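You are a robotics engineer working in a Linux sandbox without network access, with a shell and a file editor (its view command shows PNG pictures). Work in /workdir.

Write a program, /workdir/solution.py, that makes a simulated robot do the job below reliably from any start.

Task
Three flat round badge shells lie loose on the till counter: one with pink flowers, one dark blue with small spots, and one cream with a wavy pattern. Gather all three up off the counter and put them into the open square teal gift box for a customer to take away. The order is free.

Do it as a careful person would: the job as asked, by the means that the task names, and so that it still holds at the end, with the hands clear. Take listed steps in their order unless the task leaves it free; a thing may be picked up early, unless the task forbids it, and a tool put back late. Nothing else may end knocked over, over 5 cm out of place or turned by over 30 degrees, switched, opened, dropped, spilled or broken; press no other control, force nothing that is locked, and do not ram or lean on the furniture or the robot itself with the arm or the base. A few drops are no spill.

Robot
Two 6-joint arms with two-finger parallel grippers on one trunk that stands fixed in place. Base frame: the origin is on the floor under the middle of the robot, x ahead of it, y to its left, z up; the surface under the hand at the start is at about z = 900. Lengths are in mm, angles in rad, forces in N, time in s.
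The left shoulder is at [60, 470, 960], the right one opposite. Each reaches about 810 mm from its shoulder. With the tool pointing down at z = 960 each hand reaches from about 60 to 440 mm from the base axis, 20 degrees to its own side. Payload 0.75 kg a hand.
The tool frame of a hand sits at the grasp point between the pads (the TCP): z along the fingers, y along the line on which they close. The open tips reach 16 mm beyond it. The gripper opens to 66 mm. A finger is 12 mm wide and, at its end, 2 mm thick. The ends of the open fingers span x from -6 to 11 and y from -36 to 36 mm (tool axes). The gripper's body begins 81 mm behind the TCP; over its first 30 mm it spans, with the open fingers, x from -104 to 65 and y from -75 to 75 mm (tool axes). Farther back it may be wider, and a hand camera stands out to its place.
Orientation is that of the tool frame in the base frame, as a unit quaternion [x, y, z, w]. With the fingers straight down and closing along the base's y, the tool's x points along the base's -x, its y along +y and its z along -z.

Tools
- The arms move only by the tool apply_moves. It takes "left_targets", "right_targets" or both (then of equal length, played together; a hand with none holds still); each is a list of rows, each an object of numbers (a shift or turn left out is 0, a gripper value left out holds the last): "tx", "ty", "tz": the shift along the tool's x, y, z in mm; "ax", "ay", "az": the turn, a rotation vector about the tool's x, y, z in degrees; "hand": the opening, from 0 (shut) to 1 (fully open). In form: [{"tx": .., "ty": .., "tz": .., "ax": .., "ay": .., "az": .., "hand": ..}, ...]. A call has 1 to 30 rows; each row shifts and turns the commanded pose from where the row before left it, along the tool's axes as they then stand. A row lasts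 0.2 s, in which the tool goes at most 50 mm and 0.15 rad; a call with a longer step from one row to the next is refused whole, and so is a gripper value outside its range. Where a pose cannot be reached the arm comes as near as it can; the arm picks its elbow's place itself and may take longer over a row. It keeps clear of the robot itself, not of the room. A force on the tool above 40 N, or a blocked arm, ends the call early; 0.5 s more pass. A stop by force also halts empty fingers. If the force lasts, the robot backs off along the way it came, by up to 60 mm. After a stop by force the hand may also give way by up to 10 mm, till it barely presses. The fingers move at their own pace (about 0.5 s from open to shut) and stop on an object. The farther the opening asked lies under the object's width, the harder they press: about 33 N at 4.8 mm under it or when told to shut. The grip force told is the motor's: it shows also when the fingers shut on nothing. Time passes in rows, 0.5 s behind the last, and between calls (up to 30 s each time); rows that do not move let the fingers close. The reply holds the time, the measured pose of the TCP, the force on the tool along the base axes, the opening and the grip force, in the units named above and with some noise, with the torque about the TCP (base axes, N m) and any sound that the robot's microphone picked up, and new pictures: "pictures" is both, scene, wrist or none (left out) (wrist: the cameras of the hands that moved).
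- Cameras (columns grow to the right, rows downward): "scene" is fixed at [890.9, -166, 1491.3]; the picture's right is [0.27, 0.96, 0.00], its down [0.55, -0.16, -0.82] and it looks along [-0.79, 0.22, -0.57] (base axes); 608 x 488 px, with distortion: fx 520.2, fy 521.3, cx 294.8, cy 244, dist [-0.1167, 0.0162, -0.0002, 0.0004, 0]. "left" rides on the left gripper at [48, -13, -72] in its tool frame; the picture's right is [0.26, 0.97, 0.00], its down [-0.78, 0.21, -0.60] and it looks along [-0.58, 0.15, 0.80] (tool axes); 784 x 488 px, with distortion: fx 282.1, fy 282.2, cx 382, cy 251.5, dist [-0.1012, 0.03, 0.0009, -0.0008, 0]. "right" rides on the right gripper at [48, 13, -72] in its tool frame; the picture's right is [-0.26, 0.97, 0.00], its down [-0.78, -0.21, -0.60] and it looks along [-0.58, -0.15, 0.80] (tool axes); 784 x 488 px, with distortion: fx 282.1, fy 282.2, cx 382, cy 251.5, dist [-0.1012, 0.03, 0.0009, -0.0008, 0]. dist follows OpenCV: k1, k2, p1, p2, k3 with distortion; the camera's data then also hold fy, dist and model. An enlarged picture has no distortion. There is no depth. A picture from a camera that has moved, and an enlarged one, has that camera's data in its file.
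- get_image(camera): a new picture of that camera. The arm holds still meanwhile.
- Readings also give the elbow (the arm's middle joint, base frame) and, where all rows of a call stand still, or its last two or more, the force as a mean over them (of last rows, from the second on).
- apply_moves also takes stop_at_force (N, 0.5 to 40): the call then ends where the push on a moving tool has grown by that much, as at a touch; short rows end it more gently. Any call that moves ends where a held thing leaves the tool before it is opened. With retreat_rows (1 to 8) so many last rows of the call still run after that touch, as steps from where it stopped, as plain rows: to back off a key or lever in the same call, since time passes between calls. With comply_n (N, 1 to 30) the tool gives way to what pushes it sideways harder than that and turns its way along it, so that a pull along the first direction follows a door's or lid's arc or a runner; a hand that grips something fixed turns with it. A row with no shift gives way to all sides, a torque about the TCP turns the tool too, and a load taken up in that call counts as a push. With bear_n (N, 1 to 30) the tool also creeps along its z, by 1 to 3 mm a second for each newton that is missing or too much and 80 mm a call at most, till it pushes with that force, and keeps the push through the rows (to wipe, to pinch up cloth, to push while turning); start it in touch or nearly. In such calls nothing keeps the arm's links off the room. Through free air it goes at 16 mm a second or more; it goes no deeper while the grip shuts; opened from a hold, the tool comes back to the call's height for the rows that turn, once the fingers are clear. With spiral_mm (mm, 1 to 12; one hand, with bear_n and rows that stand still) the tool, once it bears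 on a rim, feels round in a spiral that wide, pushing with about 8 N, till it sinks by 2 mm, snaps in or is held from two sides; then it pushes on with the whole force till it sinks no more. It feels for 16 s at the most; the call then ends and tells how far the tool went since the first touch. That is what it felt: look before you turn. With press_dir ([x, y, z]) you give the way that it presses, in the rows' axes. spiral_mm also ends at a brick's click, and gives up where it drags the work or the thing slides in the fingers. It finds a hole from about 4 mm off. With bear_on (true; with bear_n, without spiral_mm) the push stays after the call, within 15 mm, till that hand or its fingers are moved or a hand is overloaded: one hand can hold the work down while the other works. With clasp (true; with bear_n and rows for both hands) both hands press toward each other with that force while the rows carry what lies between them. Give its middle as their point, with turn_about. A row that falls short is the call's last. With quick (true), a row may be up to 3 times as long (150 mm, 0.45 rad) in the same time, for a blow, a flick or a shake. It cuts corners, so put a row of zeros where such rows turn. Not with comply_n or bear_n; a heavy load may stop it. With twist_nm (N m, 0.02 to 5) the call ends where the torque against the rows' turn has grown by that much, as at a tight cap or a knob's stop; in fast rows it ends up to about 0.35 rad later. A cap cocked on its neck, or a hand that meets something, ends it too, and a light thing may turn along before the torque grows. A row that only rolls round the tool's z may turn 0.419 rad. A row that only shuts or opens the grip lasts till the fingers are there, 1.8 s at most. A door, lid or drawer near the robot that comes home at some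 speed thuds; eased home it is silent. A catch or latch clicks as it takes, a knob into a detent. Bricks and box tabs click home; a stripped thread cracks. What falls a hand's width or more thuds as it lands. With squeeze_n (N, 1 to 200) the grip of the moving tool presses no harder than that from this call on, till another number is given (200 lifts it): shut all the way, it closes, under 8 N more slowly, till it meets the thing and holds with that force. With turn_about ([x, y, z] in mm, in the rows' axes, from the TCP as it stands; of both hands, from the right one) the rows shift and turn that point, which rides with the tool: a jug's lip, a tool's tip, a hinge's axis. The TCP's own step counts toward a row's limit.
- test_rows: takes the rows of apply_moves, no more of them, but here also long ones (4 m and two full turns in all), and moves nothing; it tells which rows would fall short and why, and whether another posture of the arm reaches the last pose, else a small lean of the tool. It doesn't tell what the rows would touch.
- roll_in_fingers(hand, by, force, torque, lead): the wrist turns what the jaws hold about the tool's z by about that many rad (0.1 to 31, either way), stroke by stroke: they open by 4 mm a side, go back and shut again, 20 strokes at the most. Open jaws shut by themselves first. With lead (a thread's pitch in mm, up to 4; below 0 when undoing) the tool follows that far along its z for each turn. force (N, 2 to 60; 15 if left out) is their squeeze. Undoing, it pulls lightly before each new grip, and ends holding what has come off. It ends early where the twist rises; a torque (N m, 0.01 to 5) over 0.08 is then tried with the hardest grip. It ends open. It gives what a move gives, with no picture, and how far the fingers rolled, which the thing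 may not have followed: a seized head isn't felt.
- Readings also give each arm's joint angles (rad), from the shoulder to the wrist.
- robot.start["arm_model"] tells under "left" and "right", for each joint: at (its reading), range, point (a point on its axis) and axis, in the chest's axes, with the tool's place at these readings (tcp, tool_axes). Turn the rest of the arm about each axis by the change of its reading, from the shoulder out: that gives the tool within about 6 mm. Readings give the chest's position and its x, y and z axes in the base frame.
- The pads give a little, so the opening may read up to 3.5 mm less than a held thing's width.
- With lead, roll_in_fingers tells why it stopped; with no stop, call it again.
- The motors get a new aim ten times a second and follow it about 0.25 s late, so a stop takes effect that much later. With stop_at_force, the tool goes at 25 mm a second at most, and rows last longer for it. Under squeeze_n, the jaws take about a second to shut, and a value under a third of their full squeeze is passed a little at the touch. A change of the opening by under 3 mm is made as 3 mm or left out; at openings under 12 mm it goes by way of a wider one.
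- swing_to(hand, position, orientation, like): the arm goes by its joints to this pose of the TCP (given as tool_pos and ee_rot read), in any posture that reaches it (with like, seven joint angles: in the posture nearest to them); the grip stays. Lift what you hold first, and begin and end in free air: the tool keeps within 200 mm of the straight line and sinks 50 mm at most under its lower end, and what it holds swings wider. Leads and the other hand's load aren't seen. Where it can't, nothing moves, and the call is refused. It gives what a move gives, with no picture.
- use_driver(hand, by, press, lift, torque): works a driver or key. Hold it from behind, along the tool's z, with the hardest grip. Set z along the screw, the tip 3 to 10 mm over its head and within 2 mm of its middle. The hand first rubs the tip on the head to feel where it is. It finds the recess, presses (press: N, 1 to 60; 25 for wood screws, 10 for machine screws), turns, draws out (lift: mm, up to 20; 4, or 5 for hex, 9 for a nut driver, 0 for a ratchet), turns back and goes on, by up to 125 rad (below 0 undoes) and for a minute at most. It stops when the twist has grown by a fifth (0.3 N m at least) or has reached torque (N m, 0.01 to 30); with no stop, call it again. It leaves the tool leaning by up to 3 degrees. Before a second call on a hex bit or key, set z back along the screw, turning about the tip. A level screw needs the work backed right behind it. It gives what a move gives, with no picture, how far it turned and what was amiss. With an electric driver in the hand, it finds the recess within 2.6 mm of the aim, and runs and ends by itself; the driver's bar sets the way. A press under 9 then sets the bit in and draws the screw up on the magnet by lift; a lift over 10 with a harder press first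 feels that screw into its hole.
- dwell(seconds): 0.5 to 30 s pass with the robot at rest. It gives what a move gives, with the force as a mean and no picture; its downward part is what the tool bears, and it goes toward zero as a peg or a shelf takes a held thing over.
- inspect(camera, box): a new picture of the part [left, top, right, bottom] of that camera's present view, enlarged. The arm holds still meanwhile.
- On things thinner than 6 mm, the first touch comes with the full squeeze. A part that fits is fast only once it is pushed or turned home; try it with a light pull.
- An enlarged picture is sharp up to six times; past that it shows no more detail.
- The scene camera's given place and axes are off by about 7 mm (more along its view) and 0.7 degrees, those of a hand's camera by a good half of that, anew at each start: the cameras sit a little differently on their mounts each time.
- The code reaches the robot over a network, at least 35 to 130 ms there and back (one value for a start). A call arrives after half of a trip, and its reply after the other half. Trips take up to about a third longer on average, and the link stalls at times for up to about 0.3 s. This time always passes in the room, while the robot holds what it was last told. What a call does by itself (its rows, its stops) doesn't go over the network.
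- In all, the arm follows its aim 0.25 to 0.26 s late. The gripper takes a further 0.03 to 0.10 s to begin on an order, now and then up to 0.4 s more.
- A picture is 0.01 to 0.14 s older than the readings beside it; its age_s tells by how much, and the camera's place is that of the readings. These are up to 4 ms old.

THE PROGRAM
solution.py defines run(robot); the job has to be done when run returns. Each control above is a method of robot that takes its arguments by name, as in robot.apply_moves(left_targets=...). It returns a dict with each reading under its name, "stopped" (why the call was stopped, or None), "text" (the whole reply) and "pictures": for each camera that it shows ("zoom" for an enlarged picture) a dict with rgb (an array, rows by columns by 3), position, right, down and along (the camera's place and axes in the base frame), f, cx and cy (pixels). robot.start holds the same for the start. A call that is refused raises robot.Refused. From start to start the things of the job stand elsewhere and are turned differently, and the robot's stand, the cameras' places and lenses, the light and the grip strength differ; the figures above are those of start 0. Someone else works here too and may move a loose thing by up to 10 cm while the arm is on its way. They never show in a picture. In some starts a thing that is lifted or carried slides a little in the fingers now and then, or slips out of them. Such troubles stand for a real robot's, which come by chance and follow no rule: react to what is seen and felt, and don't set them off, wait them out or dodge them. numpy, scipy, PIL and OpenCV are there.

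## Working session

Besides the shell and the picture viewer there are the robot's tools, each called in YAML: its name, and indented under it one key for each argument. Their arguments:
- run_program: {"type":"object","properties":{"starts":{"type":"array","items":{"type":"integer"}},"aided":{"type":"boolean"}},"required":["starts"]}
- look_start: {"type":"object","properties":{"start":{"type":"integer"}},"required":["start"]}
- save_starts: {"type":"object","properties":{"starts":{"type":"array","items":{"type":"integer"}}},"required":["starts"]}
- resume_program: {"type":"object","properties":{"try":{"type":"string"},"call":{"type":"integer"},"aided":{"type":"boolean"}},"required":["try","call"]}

Start 0 reads:
time: 0.0
left_tool_pos: [309.7, 173.5, 1166.5]
left_ee_rot: [0.001, 1.0, 0.003, -0.002]
left_force: [-0.1, -0.2, 0.1]
left_ft_torque: [-0.02, -0.04, 0.01]
left_opening: 66.0
left_grip_force: 0.0
left_joint angles: [0.871, 0.192, 0.0, 0.955, 0.0, 2.004, 0.869]
left_elbow: [135.0, 381.0, 1243.0]
right_tool_pos: [275.6, -91.2, 1165.9]
right_ee_rot: [-0.001, 1.0, -0.005, -0.004]
right_force: [-0.1, 0.6, -0.3]
right_ft_torque: [-0.05, -0.02, -0.01]
right_opening: 66.0
right_grip_force: 0.0
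right_joint angles: [1.052, 0.461, 0.0, 0.532, 0.002, 2.161, 1.052]
right_elbow: [153.2, -308.0, 1201.9]
chest position: [-0.0, -0.1, 960.1]
chest axes: [[1.0, -0.0002, 0.0], [0.0002, 1.0, 0.0], [0.0, 0.0, 1.0]]
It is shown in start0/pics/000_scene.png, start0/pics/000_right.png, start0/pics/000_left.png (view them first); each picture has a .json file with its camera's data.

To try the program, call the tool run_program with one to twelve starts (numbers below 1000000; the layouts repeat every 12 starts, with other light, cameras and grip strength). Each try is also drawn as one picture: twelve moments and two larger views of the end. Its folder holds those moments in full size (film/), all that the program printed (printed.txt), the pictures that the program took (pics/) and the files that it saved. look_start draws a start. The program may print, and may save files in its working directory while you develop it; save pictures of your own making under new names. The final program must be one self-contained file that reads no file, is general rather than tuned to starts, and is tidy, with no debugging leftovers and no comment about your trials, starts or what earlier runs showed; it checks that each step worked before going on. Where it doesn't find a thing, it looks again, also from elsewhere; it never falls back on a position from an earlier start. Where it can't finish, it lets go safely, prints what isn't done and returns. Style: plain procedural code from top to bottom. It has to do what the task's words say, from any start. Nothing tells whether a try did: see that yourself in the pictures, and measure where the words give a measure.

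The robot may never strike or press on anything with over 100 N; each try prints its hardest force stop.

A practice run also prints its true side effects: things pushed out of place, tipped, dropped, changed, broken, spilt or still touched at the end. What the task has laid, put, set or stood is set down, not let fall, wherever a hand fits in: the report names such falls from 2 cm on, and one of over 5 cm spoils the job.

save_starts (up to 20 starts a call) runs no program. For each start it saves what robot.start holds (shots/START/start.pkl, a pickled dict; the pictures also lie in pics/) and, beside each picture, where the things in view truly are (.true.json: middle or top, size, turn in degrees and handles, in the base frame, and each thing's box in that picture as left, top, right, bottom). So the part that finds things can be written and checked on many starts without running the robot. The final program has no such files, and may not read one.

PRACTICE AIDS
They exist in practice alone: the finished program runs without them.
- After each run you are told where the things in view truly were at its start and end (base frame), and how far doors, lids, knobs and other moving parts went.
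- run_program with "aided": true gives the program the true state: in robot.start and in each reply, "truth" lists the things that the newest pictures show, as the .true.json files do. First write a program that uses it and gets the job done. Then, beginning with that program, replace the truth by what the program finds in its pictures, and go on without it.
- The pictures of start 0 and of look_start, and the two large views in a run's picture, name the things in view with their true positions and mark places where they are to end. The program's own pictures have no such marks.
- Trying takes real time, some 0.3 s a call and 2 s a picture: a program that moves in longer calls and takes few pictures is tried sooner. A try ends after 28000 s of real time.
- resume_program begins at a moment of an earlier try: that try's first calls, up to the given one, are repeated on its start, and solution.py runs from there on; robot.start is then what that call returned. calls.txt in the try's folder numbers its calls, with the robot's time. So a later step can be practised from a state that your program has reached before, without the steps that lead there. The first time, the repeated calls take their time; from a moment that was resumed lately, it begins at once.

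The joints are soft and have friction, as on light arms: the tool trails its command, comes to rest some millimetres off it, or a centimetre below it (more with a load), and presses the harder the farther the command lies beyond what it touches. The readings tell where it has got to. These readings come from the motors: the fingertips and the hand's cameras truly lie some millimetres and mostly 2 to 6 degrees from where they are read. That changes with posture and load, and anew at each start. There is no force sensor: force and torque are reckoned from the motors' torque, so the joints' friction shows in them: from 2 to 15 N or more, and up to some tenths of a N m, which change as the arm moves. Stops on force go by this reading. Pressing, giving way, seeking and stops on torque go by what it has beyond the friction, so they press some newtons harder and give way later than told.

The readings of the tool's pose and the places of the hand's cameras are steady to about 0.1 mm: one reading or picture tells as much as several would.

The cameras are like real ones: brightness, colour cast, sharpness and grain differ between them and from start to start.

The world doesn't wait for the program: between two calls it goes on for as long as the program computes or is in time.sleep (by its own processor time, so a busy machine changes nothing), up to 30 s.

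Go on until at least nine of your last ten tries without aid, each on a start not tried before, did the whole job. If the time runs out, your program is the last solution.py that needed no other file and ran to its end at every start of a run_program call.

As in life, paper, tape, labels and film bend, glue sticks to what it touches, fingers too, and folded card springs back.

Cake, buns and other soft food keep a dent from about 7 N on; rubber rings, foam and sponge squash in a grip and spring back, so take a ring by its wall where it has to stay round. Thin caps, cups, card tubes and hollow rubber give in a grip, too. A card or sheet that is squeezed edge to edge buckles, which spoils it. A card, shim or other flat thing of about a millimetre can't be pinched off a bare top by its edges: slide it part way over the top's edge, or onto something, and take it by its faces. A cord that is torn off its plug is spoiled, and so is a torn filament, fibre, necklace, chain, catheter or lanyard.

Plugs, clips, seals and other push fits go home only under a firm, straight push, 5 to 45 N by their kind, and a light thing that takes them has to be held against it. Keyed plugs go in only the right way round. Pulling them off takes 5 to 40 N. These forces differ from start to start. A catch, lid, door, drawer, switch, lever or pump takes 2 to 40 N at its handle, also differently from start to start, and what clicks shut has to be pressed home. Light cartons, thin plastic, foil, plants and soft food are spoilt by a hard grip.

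```bash
cd /workdir; ls -laR . | head -50; for f in start0/pics/*.json; do echo $f; cat $f; echo; done; nproc; python3 -V
```

```text
.:
total 16
drwxr-xr-x  4 agent agent 4096 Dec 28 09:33 .
drwxr-xr-x 22 root  root  4096 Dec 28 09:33 ..
drwxr-xr-x  2 agent agent 4096 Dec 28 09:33 pics
drwxr-xr-x  3 agent agent 4096 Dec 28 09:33 start0

./pics:
total 8
drwxr-xr-x 2 agent agent 4096 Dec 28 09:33 .
drwxr-xr-x 4 agent agent 4096 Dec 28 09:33 ..

./start0:
total 12
drwxr-xr-x 3 agent agent 4096 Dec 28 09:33 .
drwxr-xr-x 4 agent agent 4096 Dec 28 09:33 ..
drwxr-xr-x 2 agent agent 4096 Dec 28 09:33 pics

./start0/pics:
total 1504
drwxr-xr-x 2 agent agent   4096 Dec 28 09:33 .
drwxr-xr-x 3 agent agent   4096 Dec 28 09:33 ..
-rw-r--r-- 1 agent agent    271 Jan  1  1970 000_left.json
-rw-r--r-- 1 agent agent 544233 Jan  1  1970 000_left.png
-rw-r--r-- 1 agent agent    275 Jan  1  1970 000_right.json
-rw-r--r-- 1 agent agent 453196 Jan  1  1970 000_right.png
-rw-r--r-- 1 agent agent    273 Jan  1  1970 000_scene.json
-rw-r--r-- 1 agent agent 519891 Jan  1  1970 000_scene.png
start0/pics/000_left.json
{"position": [261.9, 160.6, 1239.6], "right": [-0.2555, 0.9668, 0.0088], "down": [0.7797, 0.2006, 0.5931], "along": [0.5717, 0.1584, -0.805], "f": 282.1, "cx": 382.0, "cy": 251.5, "fy": 282.2, "dist": [-0.1012, 0.03, 0.0009, -0.0008, 0], "model": "radial", "age_s": 0.03}
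start0/pics/000_right.json
{"position": [228.5, -78.1, 1239.1], "right": [0.2534, 0.9673, -0.0114], "down": [0.7811, -0.1976, 0.5924], "along": [0.5708, -0.1591, -0.8056], "f": 282.1, "cx": 382.0, "cy": 251.5, "fy": 282.2, "dist": [-0.1012, 0.03, 0.0009, -0.0008, 0], "model": "radial", "age_s": 0.053}
start0/pics/000_scene.json
{"position": [890.9, -166.0, 1491.3], "right": [0.273, 0.962, 0.0], "down": [0.5516, -0.1565, -0.8193], "along": [-0.7882, 0.2237, -0.5734], "f": 520.2, "cx": 294.8, "cy": 244.0, "fy": 521.3, "dist": [-0.1167, 0.0162, -0.0002, 0.0004, 0], "model": "radial", "age_s": 0.026}
2
Python 3.13.15
```

View /workdir/start0/pics/000_scene.png

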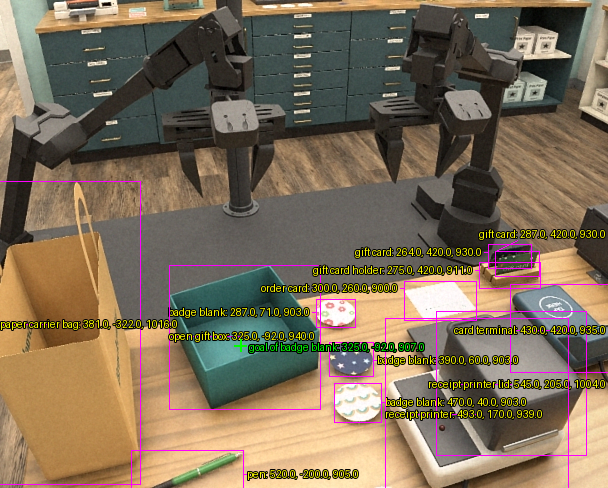

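View /workdir/start0/pics/000_right.png

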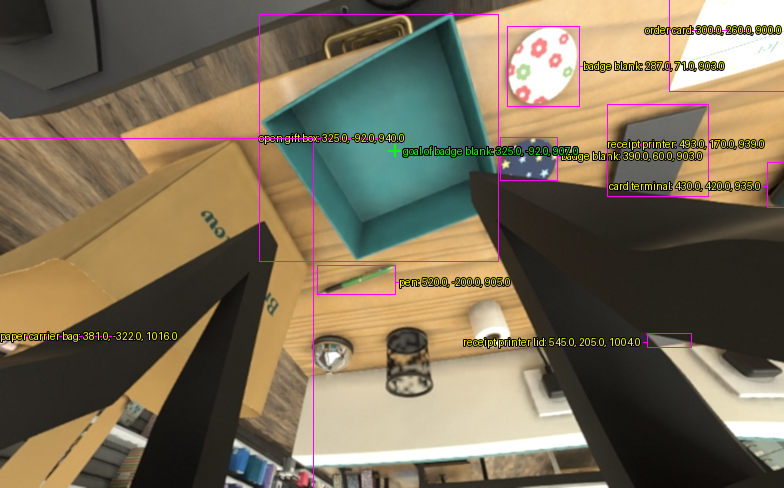

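View /workdir/start0/pics/000_left.png

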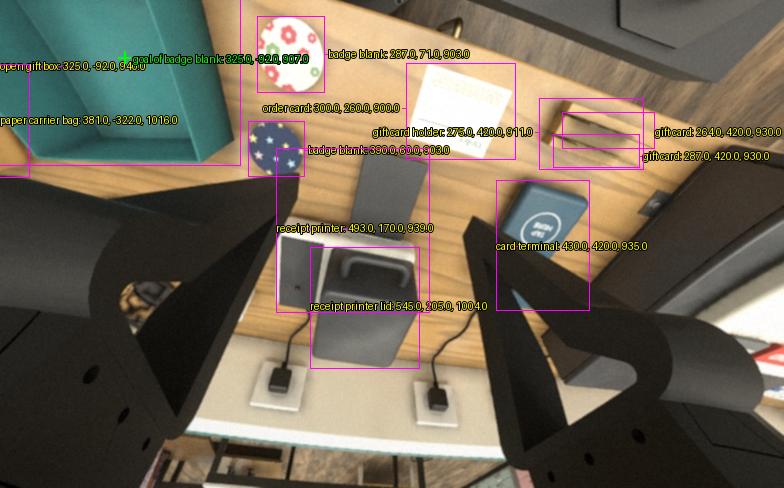

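save_starts:
  starts: [0,1,2,3,4,5,6,7,8,9,10,11,12,13,14,15,16,17,18,19]

```text
shots/0: start.pkl, pics/000_scene.true.json, pics/000_right.true.json, pics/000_left.true.json
shots/1: start.pkl, pics/000_scene.true.json, pics/000_right.true.json, pics/000_left.true.json
shots/2: start.pkl, pics/000_scene.true.json, pics/000_right.true.json, pics/000_left.true.json
shots/3: start.pkl, pics/000_scene.true.json, pics/000_right.true.json, pics/000_left.true.json
shots/4: start.pkl, pics/000_scene.true.json, pics/000_right.true.json, pics/000_left.true.json
shots/5: start.pkl, pics/000_scene.true.json, pics/000_right.true.json, pics/000_left.true.json
shots/6: start.pkl, pics/000_scene.true.json, pics/000_right.true.json, pics/000_left.true.json
shots/7: start.pkl, pics/000_scene.true.json, pics/000_right.true.json, pics/000_left.true.json
shots/8: start.pkl, pics/000_scene.true.json, pics/000_right.true.json, pics/000_left.true.json
shots/9: start.pkl, pics/000_scene.true.json, pics/000_right.true.json, pics/000_left.true.json
shots/10: start.pkl, pics/000_scene.true.json, pics/000_right.true.json, pics/000_left.true.json
shots/11: start.pkl, pics/000_scene.true.json, pics/000_right.true.json, pics/000_left.true.json
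shots/12: start.pkl, pics/000_scene.true.json, pics/000_right.true.json, pics/000_left.true.json
shots/13: start.pkl, pics/000_scene.true.json, pics/000_right.true.json, pics/000_left.true.json
shots/14: start.pkl, pics/000_scene.true.json, pics/000_right.true.json, pics/000_left.true.json
shots/15: start.pkl, pics/000_scene.true.json, pics/000_right.true.json, pics/000_left.true.json
shots/16: start.pkl, pics/000_scene.true.json, pics/000_right.true.json, pics/000_left.true.json
shots/17: start.pkl, pics/000_scene.true.json, pics/000_right.true.json, pics/000_left.true.json
shots/18: start.pkl, pics/000_scene.true.json, pics/000_right.true.json, pics/000_left.true.json
shots/19: start.pkl, pics/000_scene.true.json, pics/000_right.true.json, pics/000_left.true.json
```

```bash
cd /workdir; ls -R shots/0; cat shots/0/pics/000_scene.true.json; echo; python3 -c "
import pickle
s=pickle.load(open('shots/0/start.pkl','rb'))
for k,v in s.items():
    if k=='pictures':
        for c,p in v.items(): print(c,{a:(b if a!='rgb' else b.shape) for a,b in p.items()})
    else: print(repr(k),repr(v))
"
```

```text
shots/0:
pics
start.pkl

shots/0/pics:
000_left.json
000_left.png
000_left.true.json
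000_right.json
000_right.png
000_right.true.json
000_scene.json
000_scene.png
000_scene.true.json
{"time_s": 0.0, "things": [{"name": "badge blank", "centre": [287.0, 71.0, 903.0], "size": [58.0, 58.0, 7.0], "yaw": 157.0, "tilt": 0, "foot_top_z": [900.0, 907.0], "box": [316, 299, 355, 327]}, {"name": "open gift box", "centre": [325.0, -92.0, 940.0], "size": [170.0, 170.0, 80.0], "yaw": 11.0, "tilt": 0, "foot_top_z": [900.0, 980.0], "box": [169, 265, 320, 409]}, {"name": "badge blank", "centre": [390.0, 60.0, 903.0], "size": [58.0, 58.0, 7.0], "yaw": -90.0, "tilt": 0, "foot_top_z": [900.0, 907.0], "box": [329, 342, 373, 376]}, {"name": "badge blank", "centre": [470.0, 40.0, 903.0], "size": [58.0, 58.0, 7.0], "yaw": -90.0, "tilt": 0, "foot_top_z": [900.0, 907.0], "box": [334, 383, 381, 422]}, {"name": "order card", "centre": [300.0, 260.0, 900.0], "size": [100.0, 80.0, 1.0], "yaw": -90.0, "tilt": 0, "foot_top_z": [900.0, 901.0], "box": [404, 281, 476, 320]}, {"name": "receipt printer lid", "centre": [545.0, 205.0, 1004.0], "handles": [[453.0, 205.0, 1001.0]], "moves": "turns", "axis": [0.0, 1.0, 0.0], "pivot": [619.0, 205.0, 953.0], "now": -0.0, "shut_open": [0.0, 95.0], "box": [436, 311, 586, 455]}, {"name": "paper carrier bag", "centre": [381.0, -322.0, 1016.0], "corners": [[482.0, -374.0, 901.0], [479.0, -264.0, 1121.0], [279.0, -270.0, 901.0], [282.0, -380.0, 1121.0]], "top_z": 1241.0, "box": [-28, 181, 140, 484]}, {"name": "receipt printer", "centre": [493.0, 170.0, 939.0], "size": [190.0, 264.0, 78.0], "yaw": -90.0, "tilt": 0, "foot_top_z": [900.0, 978.0], "box": [385, 318, 568, 490]}, {"name": "gift card", "centre": [287.0, 420.0, 930.0], "size": [85.0, 1.0, 54.0], "yaw": -90.0, "tilt": 1, "foot_top_z": [903.0, 957.0], "box": [495, 251, 539, 276]}, {"name": "gift card",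 "centre": [264.0, 420.0, 930.0], "size": [85.0, 1.0, 54.0], "yaw": -90.0, "tilt": 1, "foot_top_z": [903.0, 957.0], "box": [488, 244, 531, 268]}, {"name": "gift card holder", "centre": [275.0, 420.0, 911.0], "size": [100.0, 50.0, 22.0], "yaw": -90.0, "tilt": 0, "foot_top_z": [900.0, 922.0], "box": [479, 262, 540, 288]}, {"name": "pen", "centre": [520.0, -200.0, 905.0], "size": [142.0, 12.0, 10.0], "yaw": -78.0, "tilt": 0, "foot_top_z": [900.0, 910.0], "box": [131, 450, 243, 502]}, {"name": "card terminal", "centre": [430.0, 420.0, 935.0], "size": [100.0, 170.0, 70.0], "yaw": -90.0, "tilt": 0, "foot_top_z": [900.0, 970.0], "box": [510, 284, 619, 372]}]}
'stopped' None
'text' 'time: 0.0\nleft_tool_pos: [309.7, 173.5, 1166.5]\nleft_ee_rot: [0.001, 1.0, 0.003, -0.002]\nleft_force: [-0.1, -0.2, 0.1]\nleft_ft_torque: [-0.02, -0.04, 0.01]\nleft_opening: 66.0\nleft_grip_force: 0.0\nleft_joint angles: [0.871, 0.192, 0.0, 0.955, 0.0, 2.004, 0.869]\nleft_elbow: [135.0, 381.0, 1243.0]\nright_tool_pos: [275.6, -91.2, 1165.9]\nright_ee_rot: [-0.001, 1.0, -0.005, -0.004]\nright_force: [-0.1, 0.6, -0.3]\nright_ft_torque: [-0.05, -0.02, -0.01]\nright_opening: 66.0\nright_grip_force: 0.0\nright_joint angles: [1.052, 0.461, 0.0, 0.532, 0.002, 2.161, 1.052]\nright_elbow: [153.2, -308.0, 1201.9]\nchest position: [-0.0, -0.1, 960.1]\nchest axes: [[1.0, -0.0002, 0.0], [0.0002, 1.0, 0.0], [0.0, 0.0, 1.0]]'
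'time' 0.0
'left_tool_pos' [309.7, 173.5, 1166.5]
'left_ee_rot' [0.001, 1.0, 0.003, -0.002]
'left_force' [-0.1, -0.2, 0.1]
'left_ft_torque' [-0.02, -0.04, 0.01]
'left_opening' 66.0
'left_grip_force' 0.0
'left_joint angles' [0.871, 0.192, 0.0, 0.955, 0.0, 2.004, 0.869]
'left_elbow' [135.0, 381.0, 1243.0]
'right_tool_pos' [275.6, -91.2, 1165.9]
'right_ee_rot' [-0.001, 1.0, -0.005, -0.004]
'right_force' [-0.1, 0.6, -0.3]
'right_ft_torque' [-0.05, -0.02, -0.01]
'right_opening' 66.0
'right_grip_force' 0.0
'right_joint angles' [1.052, 0.461, 0.0, 0.532, 0.002, 2.161, 1.052]
'right_elbow' [153.2, -308.0, 1201.9]
'chest position' [-0.0, -0.1, 960.1]
'chest axes' [[1.0, -0.0002, 0.0], [0.0002, 1.0, 0.0], [0.0, 0.0, 1.0]]
scene {'position': array([ 890.9, -166. , 1491.3]), 'right': array([0.273, 0.962, 0.   ]), 'down': array([ 0.5516, -0.1565, -0.8193]), 'along': array([-0.7882,  0.2237, -0.5734]), 'f': 520.2, 'cx': 294.8, 'cy': 244.0, 'fy': 521.3, 'dist': array([-0.1167,  0.0162, -0.0002,  0.0004,  0.    ]), 'model': 'radial', 'age_s': 0.026, 'rgb': (488, 608, 3)}
right {'position': array([ 228.5,  -78.1, 1239.1]), 'right': array([ 0.2534,  0.9673, -0.0114]), 'down': array([ 0.7811, -0.1976,  0.5924]), 'along': array([ 0.5708, -0.1591, -0.8056]), 'f': 282.1, 'cx': 382.0, 'cy': 251.5, 'fy': 282.2, 'dist': array([-0.1012,  0.03  ,  0.0009, -0.0008,  0.    ]), 'model': 'radial', 'age_s': 0.053, 'rgb': (488, 784, 3)}
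left {'position': array([ 261.9,  160.6, 1239.6]), 'right': array([-0.2555,  0.9668,  0.0088]), 'down': array([0.7797, 0.2006, 0.5931]), 'along': array([ 0.5717,  0.1584, -0.805 ]), 'f': 282.1, 'cx': 382.0, 'cy': 251.5, 'fy': 282.2, 'dist': array([-0.1012,  0.03  ,  0.0009, -0.0008,  0.    ]), 'model': 'radial', 'age_s': 0.03, 'rgb': (488, 784, 3)}
'arm_model' {'left': {'at': [0.87057, 0.19268, 0.0, 0.95435, 0.0007, 2.00399, 0.86882], 'range': [[-3.05433, 3.05433], [-1.81514, 1.22173], [0.0, 0.0], [0.03491, 3.10669], [-3.05433, 3.05433], [-1.8326, 2.19911], [-3.05433, 3.05433]], 'point': [[60.0, 470.0, -48.0], [60.0, 470.0, 0.0], [60.0, 470.0, 0.0], [134.7, 381.4, 283.1], [252.1, 242.0, 365.3], [310.9, 172.3, 406.4], [310.2, 173.0, 301.7]], 'axis': [[0.0, 0.0, -1.0], [0.7647, 0.6444, 0.0], [0.0, 0.0, 0.0], [0.7647, 0.6444, 0.0], [-0.5874, 0.697, -0.4112], [0.7649, 0.6442, -0.0007], [0.0065, -0.0067, 1.0]], 'slides': [False, False, False, False, False, False, False], 'tcp': [309.7, 173.6, 206.7], 'tool_axes': [[-1.0, 0.0012, 0.0057], [0.0013, 1.0, 0.0067], [-0.0057, 0.0067, -1.0]]}, 'right': {'at': [1.05261, 0.46147, 0.0, 0.5325, 0.00244, 2.16054, 1.05174], 'range': [[-3.05433, 3.05433], [-1.81514, 1.22173], [0.0, 0.0], [0.03491, 3.10669], [-3.05433, 3.05433], [-1.8326, 2.19911], [-3.05433, 3.05433]], 'point': [[60.0, -470.0, -48.1], [60.0, -470.0, 0.0], [60.0, -470.0, 0.0], [152.6, -307.6, 242.1], [235.6, -162.0, 351.2], [277.1, -89.2, 405.7], [276.3, -90.3, 301.0]], 'axis': [[0.0, 0.0, 1.0], [-0.8687, 0.4953, 0.0], [0.0, 0.0, 0.0], [-0.8687, 0.4953, 0.0], [0.4152, 0.7282, 0.5454], [-0.8694, 0.4942, 0.002], [-0.0082, -0.0103, -0.9999]], 'slides': [False, False, False, False, False, False, False], 'tcp': [275.6, -91.2, 206.0], 'tool_axes': [[-1.0, -0.0013, 0.0074], [-0.0014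, 0.9999, -0.0103], [-0.0074, -0.0103, -0.9999]]}}
```

```bash
cd /workdir; mkdir -p v; python3 -c "
import pickle, numpy as np
from PIL import Image
for name,rng in (('a',range(0,6)),('b',range(6,12))):
    ims=[pickle.load(open(f'shots/{i}/start.pkl','rb'))['pictures']['scene']['rgb'] for i in rng]
    print([i.shape for i in ims])
    Image.fromarray(np.vstack([np.hstack(ims[:3]),np.hstack(ims[3:])])).save(f'v/scene_{name}.png')
"
```

```text
[(488, 608, 3), (488, 608, 3), (488, 608, 3), (488, 608, 3), (488, 608, 3), (488, 608, 3)]
[(488, 608, 3), (488, 608, 3), (488, 608, 3), (488, 608, 3), (488, 608, 3), (488, 608, 3)]
```

View /workdir/v/scene_a.png

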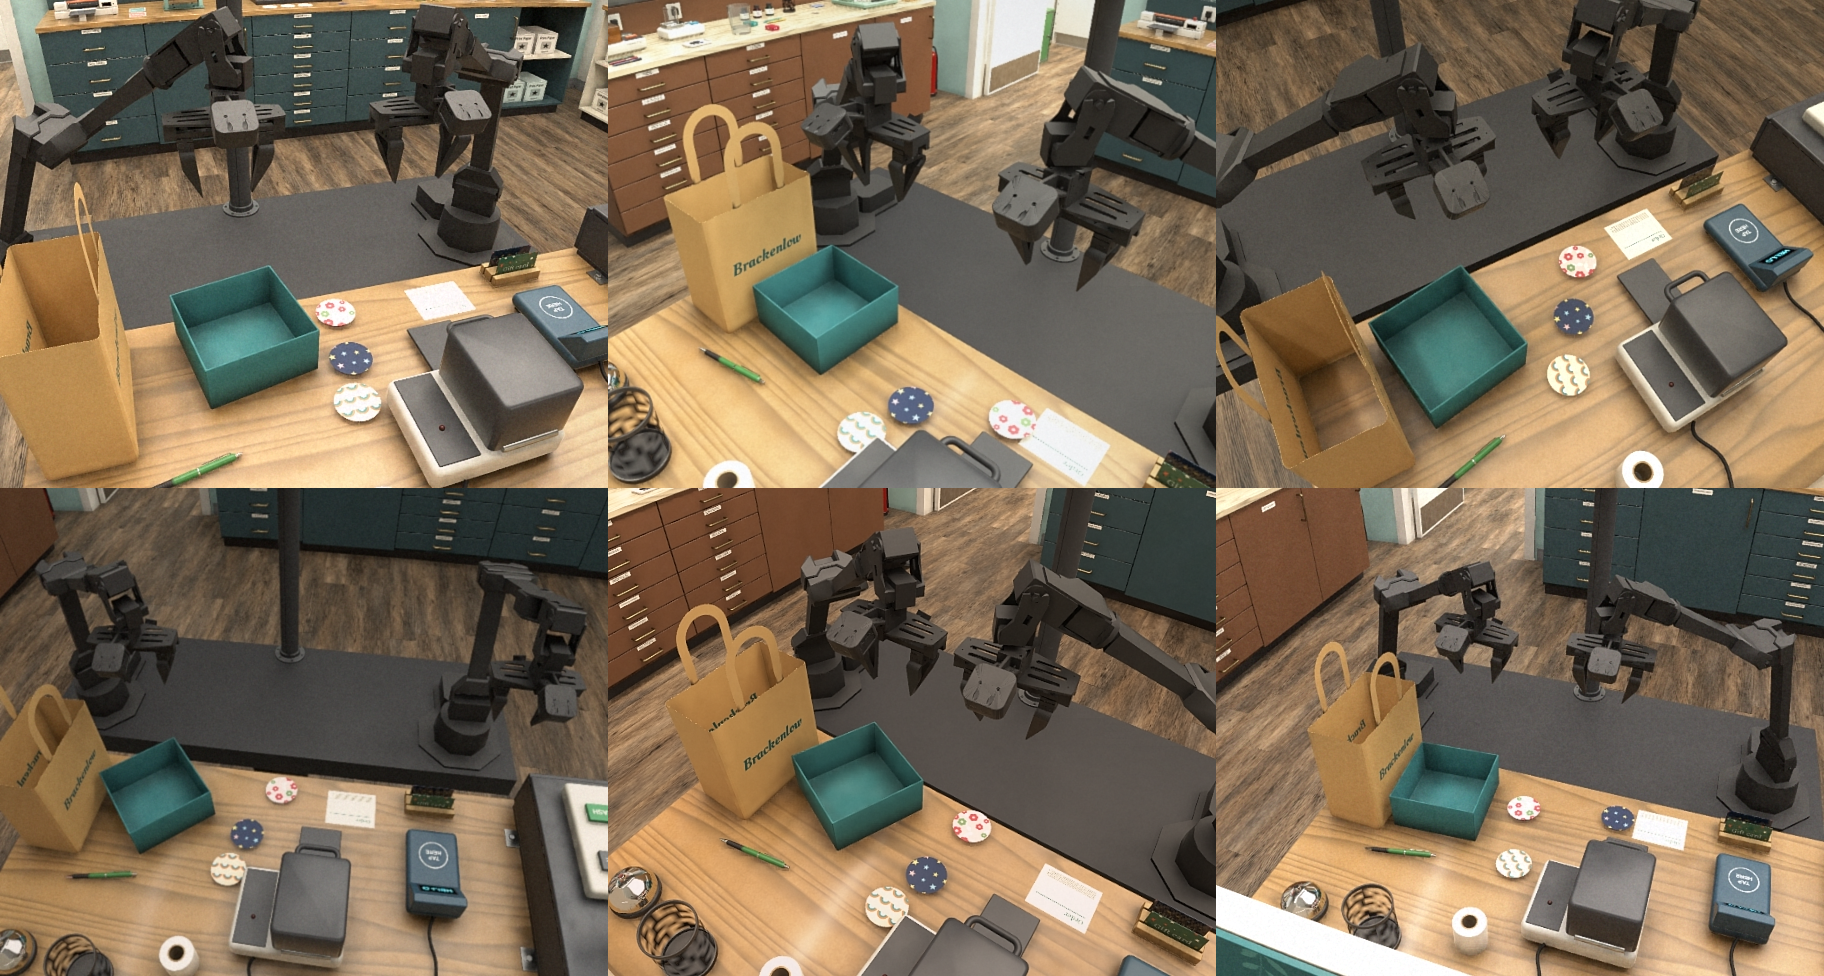

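View /workdir/v/scene_b.png

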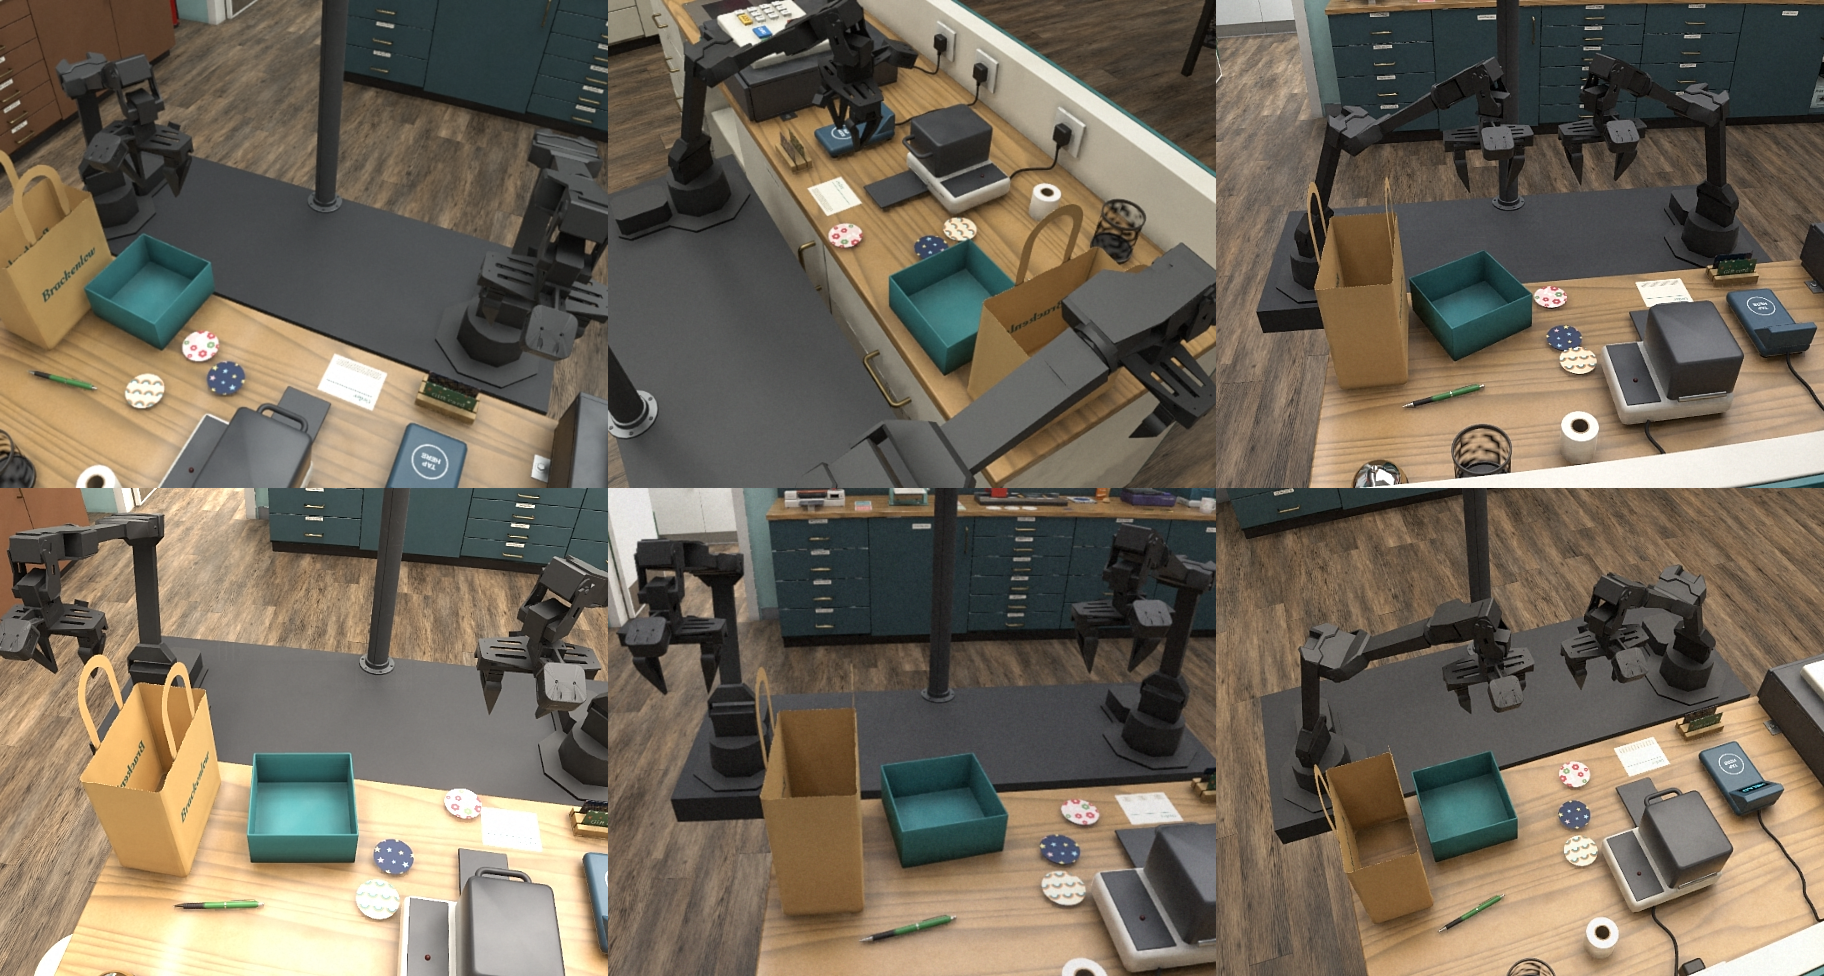

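```bash
cd /workdir; python3 -c "
import json,pickle
for i in range(20):
    s=pickle.load(open(f'shots/{i}/start.pkl','rb'))
    T={}
    for c in ('scene','left','right'):
        for t in json.load(open(f'shots/{i}/pics/000_{c}.true.json'))['things']:
            T[(t['name'],tuple(t['centre']))]=t
    print(i,s['left_tool_pos'],s['right_tool_pos'],s['pictures']['scene']['position'],s['chest position'], s['pictures']['scene']['f'],s['pictures']['left']['f'])
    for (n,c),t in sorted(T.items()):
        if i<2 or n in('badge blank','open gift box','paper carrier bag','receipt printer'): print('    ',n,c,t.get('size'),t.get('yaw'))
"
```

```text
0 [309.7, 173.5, 1166.5] [275.6, -91.2, 1165.9] [ 890.9 -166.  1491.3] [-0.0, -0.1, 960.1] 520.2 282.1
     badge blank (287.0, 71.0, 903.0) [58.0, 58.0, 7.0] 157.0
     badge blank (390.0, 60.0, 903.0) [58.0, 58.0, 7.0] -90.0
     badge blank (470.0, 40.0, 903.0) [58.0, 58.0, 7.0] -90.0
     card terminal (430.0, 420.0, 935.0) [100.0, 170.0, 70.0] -90.0
     gift card (264.0, 420.0, 930.0) [85.0, 1.0, 54.0] -90.0
     gift card (287.0, 420.0, 930.0) [85.0, 1.0, 54.0] -90.0
     gift card holder (275.0, 420.0, 911.0) [100.0, 50.0, 22.0] -90.0
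     open gift box (325.0, -92.0, 940.0) [170.0, 170.0, 80.0] 11.0
     order card (300.0, 260.0, 900.0) [100.0, 80.0, 1.0] -90.0
     paper carrier bag (381.0, -322.0, 1016.0) None None
     pen (520.0, -200.0, 905.0) [142.0, 12.0, 10.0] -78.0
     receipt printer (493.0, 170.0, 939.0) [190.0, 264.0, 78.0] -90.0
     receipt printer lid (545.0, 205.0, 1004.0) None None
1 [302.0, 186.5, 1166.7] [280.5, -80.3, 1165.7] [ 772.6  373.5 1514.7] [-0.1, -0.0, 959.9] 524.7 282.1
     badge blank (315.0, 184.0, 904.0) [58.0, 58.0, 7.0] 0.0
     badge blank (390.0, 60.0, 903.0) [58.0, 58.0, 7.0] -90.0
     badge blank (470.0, 40.0, 903.0) [58.0, 58.0, 7.0] -90.0
     card terminal (430.0, 420.0, 935.0) [100.0, 170.0, 70.0] -90.0
     gift card (264.0, 420.0, 930.0) [85.0, 1.0, 54.0] -90.0
     gift card (287.0, 420.0, 930.0) [85.0, 1.0, 54.0] -90.0
     gift card holder (275.0, 420.0, 911.0) [100.0, 50.0, 22.0] -90.0
     open gift box (348.0, -162.0, 940.0) [170.0, 170.0, 80.0] 87.0
     order card (300.0, 260.0, 900.0) [100.0, 80.0, 1.0] -90.0
     paper carrier bag (380.0, -321.0, 1016.0) None None
     pen (520.0, -200.0, 905.0) [142.0, 12.0, 10.0] -78.0
     receipt printer (493.0, 170.0, 939.0) [190.0, 264.0, 78.0] -90.0
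     receipt printer lid (545.0, 205.0, 1004.0) None None
     till roll (650.0, 0.0, 928.0) [56.0, 56.0, 57.0] -90.0
2 [265.3, 119.3, 1166.7] [270.5, -104.5, 1166.6] [ 691.3 -229.5 1699.5] [0.0, 0.0, 960.1] 530.6 282.1
     badge blank (302.0, 124.0, 903.0) [58.0, 58.0, 7.0] 176.0
     badge blank (390.0, 60.0, 903.0) [58.0, 58.0, 7.0] -90.0
     badge blank (472.0, -1.0, 903.0) [58.0, 58.0, 7.0] 168.0
     open gift box (353.0, -146.0, 940.0) [170.0, 170.0, 80.0] -171.0
     paper carrier bag (380.0, -320.0, 1016.0) None None
     receipt printer (493.0, 170.0, 939.0) [190.0, 264.0, 78.0] -90.0
3 [300.6, 470.1, 1163.8] [298.8, -190.8, 1167.0] [ 913.3  170.1 1766.7] [-0.1, 0.1, 959.8] 487.5 282.1
     badge blank (327.0, 61.0, 903.0) [58.0, 58.0, 7.0] -43.0
     badge blank (440.0, 10.0, 903.0) [58.0, 58.0, 7.0] -90.0
     badge blank (520.0, -10.0, 903.0) [58.0, 58.0, 7.0] -90.0
     open gift box (395.0, -184.0, 940.0) [170.0, 170.0, 80.0] -138.0
     paper carrier bag (430.0, -370.0, 1016.0) None None
4 [271.9, 102.1, 1166.1] [277.2, -85.3, 1165.8] [ 732.   262.2 1609. ] [0.0, 0.0, 960.1] 493.0 282.1
     badge blank (267.0, 74.0, 903.0) [58.0, 58.0, 7.0] 164.0
     badge blank (390.0, 60.0, 903.0) [58.0, 58.0, 7.0] -90.0
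     badge blank (470.0, 40.0, 903.0) [58.0, 58.0, 7.0] -90.0
     open gift box (323.0, -131.0, 940.0) [170.0, 170.0, 80.0] -24.0
     paper carrier bag (380.0, -320.0, 1016.0) None None
     receipt printer (493.0, 170.0, 939.0) [190.0, 264.0, 78.0] -90.0
5 [265.7, 117.8, 1166.5] [265.5, -116.1, 1166.5] [1128.9  244.1 1772.2] [-0.0, 0.2, 959.9] 595.1 282.1
     badge blank (302.0, 174.0, 903.0) [58.0, 58.0, 7.0] -95.0
     badge blank (336.0, -12.0, 903.0) [58.0, 58.0, 7.0] -54.0
     badge blank (477.0, 15.0, 903.0) [58.0, 58.0, 7.0] -138.0
     open gift box (368.0, -165.0, 940.0) [170.0, 170.0, 80.0] 4.0
     paper carrier bag (379.0, -320.0, 1016.0) None None
     receipt printer (493.0, 170.0, 939.0) [190.0, 264.0, 78.0] -90.0
6 [300.9, 470.5, 1165.5] [260.0, -128.0, 1166.6] [ 794.3  376.9 1710.1] [0.1, -0.1, 960.0] 530.2 282.1
     badge blank (352.0, -15.0, 903.0) [58.0, 58.0, 7.0] 8.0
     badge blank (390.0, 60.0, 903.0) [58.0, 58.0, 7.0] -90.0
     badge blank (473.0, -52.0, 903.0) [58.0, 58.0, 7.0] 110.0
     open gift box (299.0, -154.0, 940.0) [170.0, 170.0, 80.0] -94.0
     paper carrier bag (380.0, -320.0, 1016.0) None None
7 [271.5, 103.8, 1166.2] [300.2, -470.2, 1158.8] [ -53.5 -610.9 1712.2] [0.1, 0.2, 960.0] 584.3 282.1
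     badge blank (265.0, 136.0, 903.0) [58.0, 58.0, 7.0] 126.0
     badge blank (393.0, 24.0, 903.0) [58.0, 58.0, 7.0] -78.0
     badge blank (470.0, 40.0, 903.0) [58.0, 58.0, 7.0] -90.0
     open gift box (343.0, -135.0, 940.0) [170.0, 170.0, 80.0] 2.0
     paper carrier bag (380.0, -320.0, 1016.0) None None
     receipt printer (493.0, 170.0, 939.0) [190.0, 264.0, 78.0] -90.0
8 [268.8, 110.0, 1166.2] [273.3, -98.0, 1166.3] [1213.9 -178.8 1677.1] [-0.1, 0.1, 960.1] 595.1 282.1
     badge blank (291.0, 23.0, 903.0) [58.0, 58.0, 7.0] -7.0
     badge blank (410.0, 27.0, 903.0) [58.0, 58.0, 7.0] 179.0
     badge blank (470.0, 40.0, 903.0) [58.0, 58.0, 7.0] -90.0
     open gift box (326.0, -140.0, 940.0) [170.0, 170.0, 80.0] -154.0
     paper carrier bag (380.0, -320.0, 1016.0) None None
     receipt printer (493.0, 170.0, 939.0) [190.0, 264.0, 78.0] -90.0
9 [295.6, 195.2, 1167.1] [300.1, -469.8, 1158.2] [ 874.8  -12.1 1658.1] [0.1, 0.0, 959.9] 523.0 282.1
     badge blank (262.0, 178.0, 903.0) [58.0, 58.0, 7.0] -88.0
     badge blank (390.0, 60.0, 903.0) [58.0, 58.0, 7.0] -90.0
     badge blank (470.0, 40.0, 903.0) [58.0, 58.0, 7.0] -90.0
     open gift box (339.0, -99.0, 940.0) [170.0, 170.0, 80.0] 10.0
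     paper carrier bag (380.0, -320.0, 1016.0) None None
     receipt printer (493.0, 170.0, 939.0) [190.0, 264.0, 78.0] -90.0
10 [295.9, 195.7, 1166.8] [300.6, -469.9, 1158.6] [1038.6 -201.1 1545.6] [0.2, 0.1, 960.3] 541.9 282.1
     badge blank (355.0, 175.0, 903.0) [58.0, 58.0, 7.0] 17.0
     badge blank (440.0, 110.0, 903.0) [58.0, 58.0, 7.0] -90.0
     badge blank (520.0, 90.0, 903.0) [58.0, 58.0, 7.0] -90.0
     open gift box (358.0, -78.0, 940.0) [170.0, 170.0, 80.0] 98.0
     paper carrier bag (430.0, -270.0, 1016.0) None None
     receipt printer (543.0, 220.0, 939.0) [190.0, 264.0, 78.0] -90.0
11 [277.5, 86.4, 1166.2] [263.4, -121.2, 1165.8] [ 939.  -307.4 1957.2] [0.1, -0.1, 960.0] 595.1 282.1
     badge blank (298.0, 49.0, 903.0) [58.0, 58.0, 7.0] 115.0
     badge blank (390.0, 10.0, 903.0) [58.0, 58.0, 7.0] -90.0
     badge blank (470.0, -10.0, 903.0) [58.0, 58.0, 7.0] -90.0
     open gift box (314.0, -200.0, 940.0) [170.0, 170.0, 80.0] 179.0
     paper carrier bag (380.0, -370.0, 1016.0) None None
     receipt printer (493.0, 120.0, 939.0) [190.0, 264.0, 78.0] -90.0
12 [306.5, 179.0, 1167.0] [271.8, -101.8, 1166.4] [ 911.4   30.8 1487.1] [0.1, -0.0, 960.1] 519.4 282.1
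     badge blank (287.0, 71.0, 903.0) [58.0, 58.0, 7.0] 157.0
     badge blank (390.0, 60.0, 903.0) [58.0, 58.0, 7.0] -90.0
     badge blank (470.0, 40.0, 903.0) [58.0, 58.0, 7.0] -90.0
     open gift box (325.0, -92.0, 940.0) [170.0, 170.0, 80.0] 11.0
     paper carrier bag (380.0, -320.0, 1016.0) None None
     receipt printer (493.0, 170.0, 939.0) [190.0, 264.0, 78.0] -90.0
13 [266.9, 115.8, 1166.1] [267.2, -112.1, 1166.4] [ 915.   -36.1 1507.3] [-0.1, -0.1, 960.1] 512.7 282.1
     badge blank (315.0, 184.0, 904.0) [58.0, 58.0, 7.0] 0.0
     badge blank (390.0, 60.0, 903.0) [58.0, 58.0, 7.0] -90.0
     badge blank (470.0, 40.0, 903.0) [58.0, 58.0, 7.0] -90.0
     open gift box (348.0, -162.0, 940.0) [170.0, 170.0, 80.0] 87.0
     paper carrier bag (380.0, -320.0, 1016.0) None None
     receipt printer (493.0, 170.0, 939.0) [190.0, 264.0, 78.0] -90.0
14 [307.9, 177.2, 1167.0] [300.5, -470.4, 1158.4] [ 420.1 -606.2 1753.1] [0.1, -0.0, 960.0] 595.1 282.1
     badge blank (302.0, 124.0, 903.0) [58.0, 58.0, 7.0] 176.0
     badge blank (390.0, 60.0, 903.0) [58.0, 58.0, 7.0] -90.0
     badge blank (472.0, -1.0, 903.0) [58.0, 58.0, 7.0] 168.0
     open gift box (353.0, -146.0, 940.0) [170.0, 170.0, 80.0] -171.0
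     paper carrier bag (380.0, -320.0, 1016.0) None None
     receipt printer (493.0, 170.0, 939.0) [190.0, 264.0, 78.0] -90.0
15 [267.4, 113.2, 1165.9] [306.5, -177.5, 1166.7] [ 837.4 -444.6 1529.9] [0.0, 0.0, 960.1] 523.7 282.1
     badge blank (327.0, 61.0, 903.0) [58.0, 58.0, 7.0] -43.0
     badge blank (440.0, 10.0, 903.0) [58.0, 58.0, 7.0] -90.0
     badge blank (520.0, -10.0, 903.0) [58.0, 58.0, 7.0] -90.0
     open gift box (395.0, -184.0, 940.0) [170.0, 170.0, 80.0] -138.0
     paper carrier bag (430.0, -370.0, 1016.0) None None
     receipt printer (543.0, 120.0, 939.0) [190.0, 264.0, 78.0] -90.0
16 [273.6, 98.3, 1165.7] [262.9, -123.4, 1167.1] [ 748.5  330.6 1538.8] [0.1, 0.1, 960.1] 500.0 282.1
     badge blank (267.0, 74.0, 903.0) [58.0, 58.0, 7.0] 164.0
     badge blank (390.0, 60.0, 903.0) [58.0, 58.0, 7.0] -90.0
     badge blank (470.0, 40.0, 903.0) [58.0, 58.0, 7.0] -90.0
     open gift box (323.0, -131.0, 940.0) [170.0, 170.0, 80.0] -24.0
     paper carrier bag (380.0, -320.0, 1016.0) None None
     receipt printer (493.0, 170.0, 939.0) [190.0, 264.0, 78.0] -90.0
17 [269.9, 108.0, 1166.2] [275.2, -92.2, 1166.3] [ 859.6   13.1 1599.8] [-0.1, -0.1, 960.0] 575.9 282.1
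     badge blank (302.0, 174.0, 903.0) [58.0, 58.0, 7.0] -95.0
     badge blank (336.0, -12.0, 903.0) [58.0, 58.0, 7.0] -54.0
     badge blank (477.0, 15.0, 903.0) [58.0, 58.0, 7.0] -138.0
     open gift box (368.0, -165.0, 940.0) [170.0, 170.0, 80.0] 4.0
     paper carrier bag (380.0, -320.0, 1016.0) None None
     receipt printer (493.0, 170.0, 939.0) [190.0, 264.0, 78.0] -90.0
18 [301.0, 470.3, 1165.3] [304.0, -181.6, 1166.7] [  87.6  604.6 1753.5] [0.1, -0.0, 959.8] 465.8 282.1
     badge blank (352.0, -15.0, 903.0) [58.0, 58.0, 7.0] 8.0
     badge blank (390.0, 60.0, 903.0) [58.0, 58.0, 7.0] -90.0
     badge blank (473.0, -52.0, 903.0) [58.0, 58.0, 7.0] 110.0
     open gift box (299.0, -154.0, 940.0) [170.0, 170.0, 80.0] -94.0
     paper carrier bag (380.0, -320.0, 1016.0) None None
19 [272.0, 102.4, 1166.4] [261.7, -124.0, 1166.8] [ 696.8   52.  1719.8] [-0.2, 0.1, 960.0] 494.6 282.1
     badge blank (265.0, 136.0, 903.0) [58.0, 58.0, 7.0] 126.0
     badge blank (393.0, 24.0, 903.0) [58.0, 58.0, 7.0] -78.0
     badge blank (470.0, 40.0, 903.0) [58.0, 58.0, 7.0] -90.0
     open gift box (343.0, -135.0, 940.0) [170.0, 170.0, 80.0] 2.0
     paper carrier bag (380.0, -320.0, 1016.0) None None
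     receipt printer (493.0, 170.0, 939.0) [190.0, 264.0, 78.0] -90.0
```

```bash
cd /workdir; python3 -c "
import pickle, numpy as np
from PIL import Image
for name,rng in (('a',range(0,6)),('b',range(6,12))):
    ims=[pickle.load(open(f'shots/{i}/start.pkl','rb'))['pictures']['left']['rgb'] for i in rng]
    Image.fromarray(np.vstack([np.hstack(ims[:2]),np.hstack(ims[2:4]),np.hstack(ims[4:])])).save(f'v/left_{name}.png')
"
```

```text
(no output)
```

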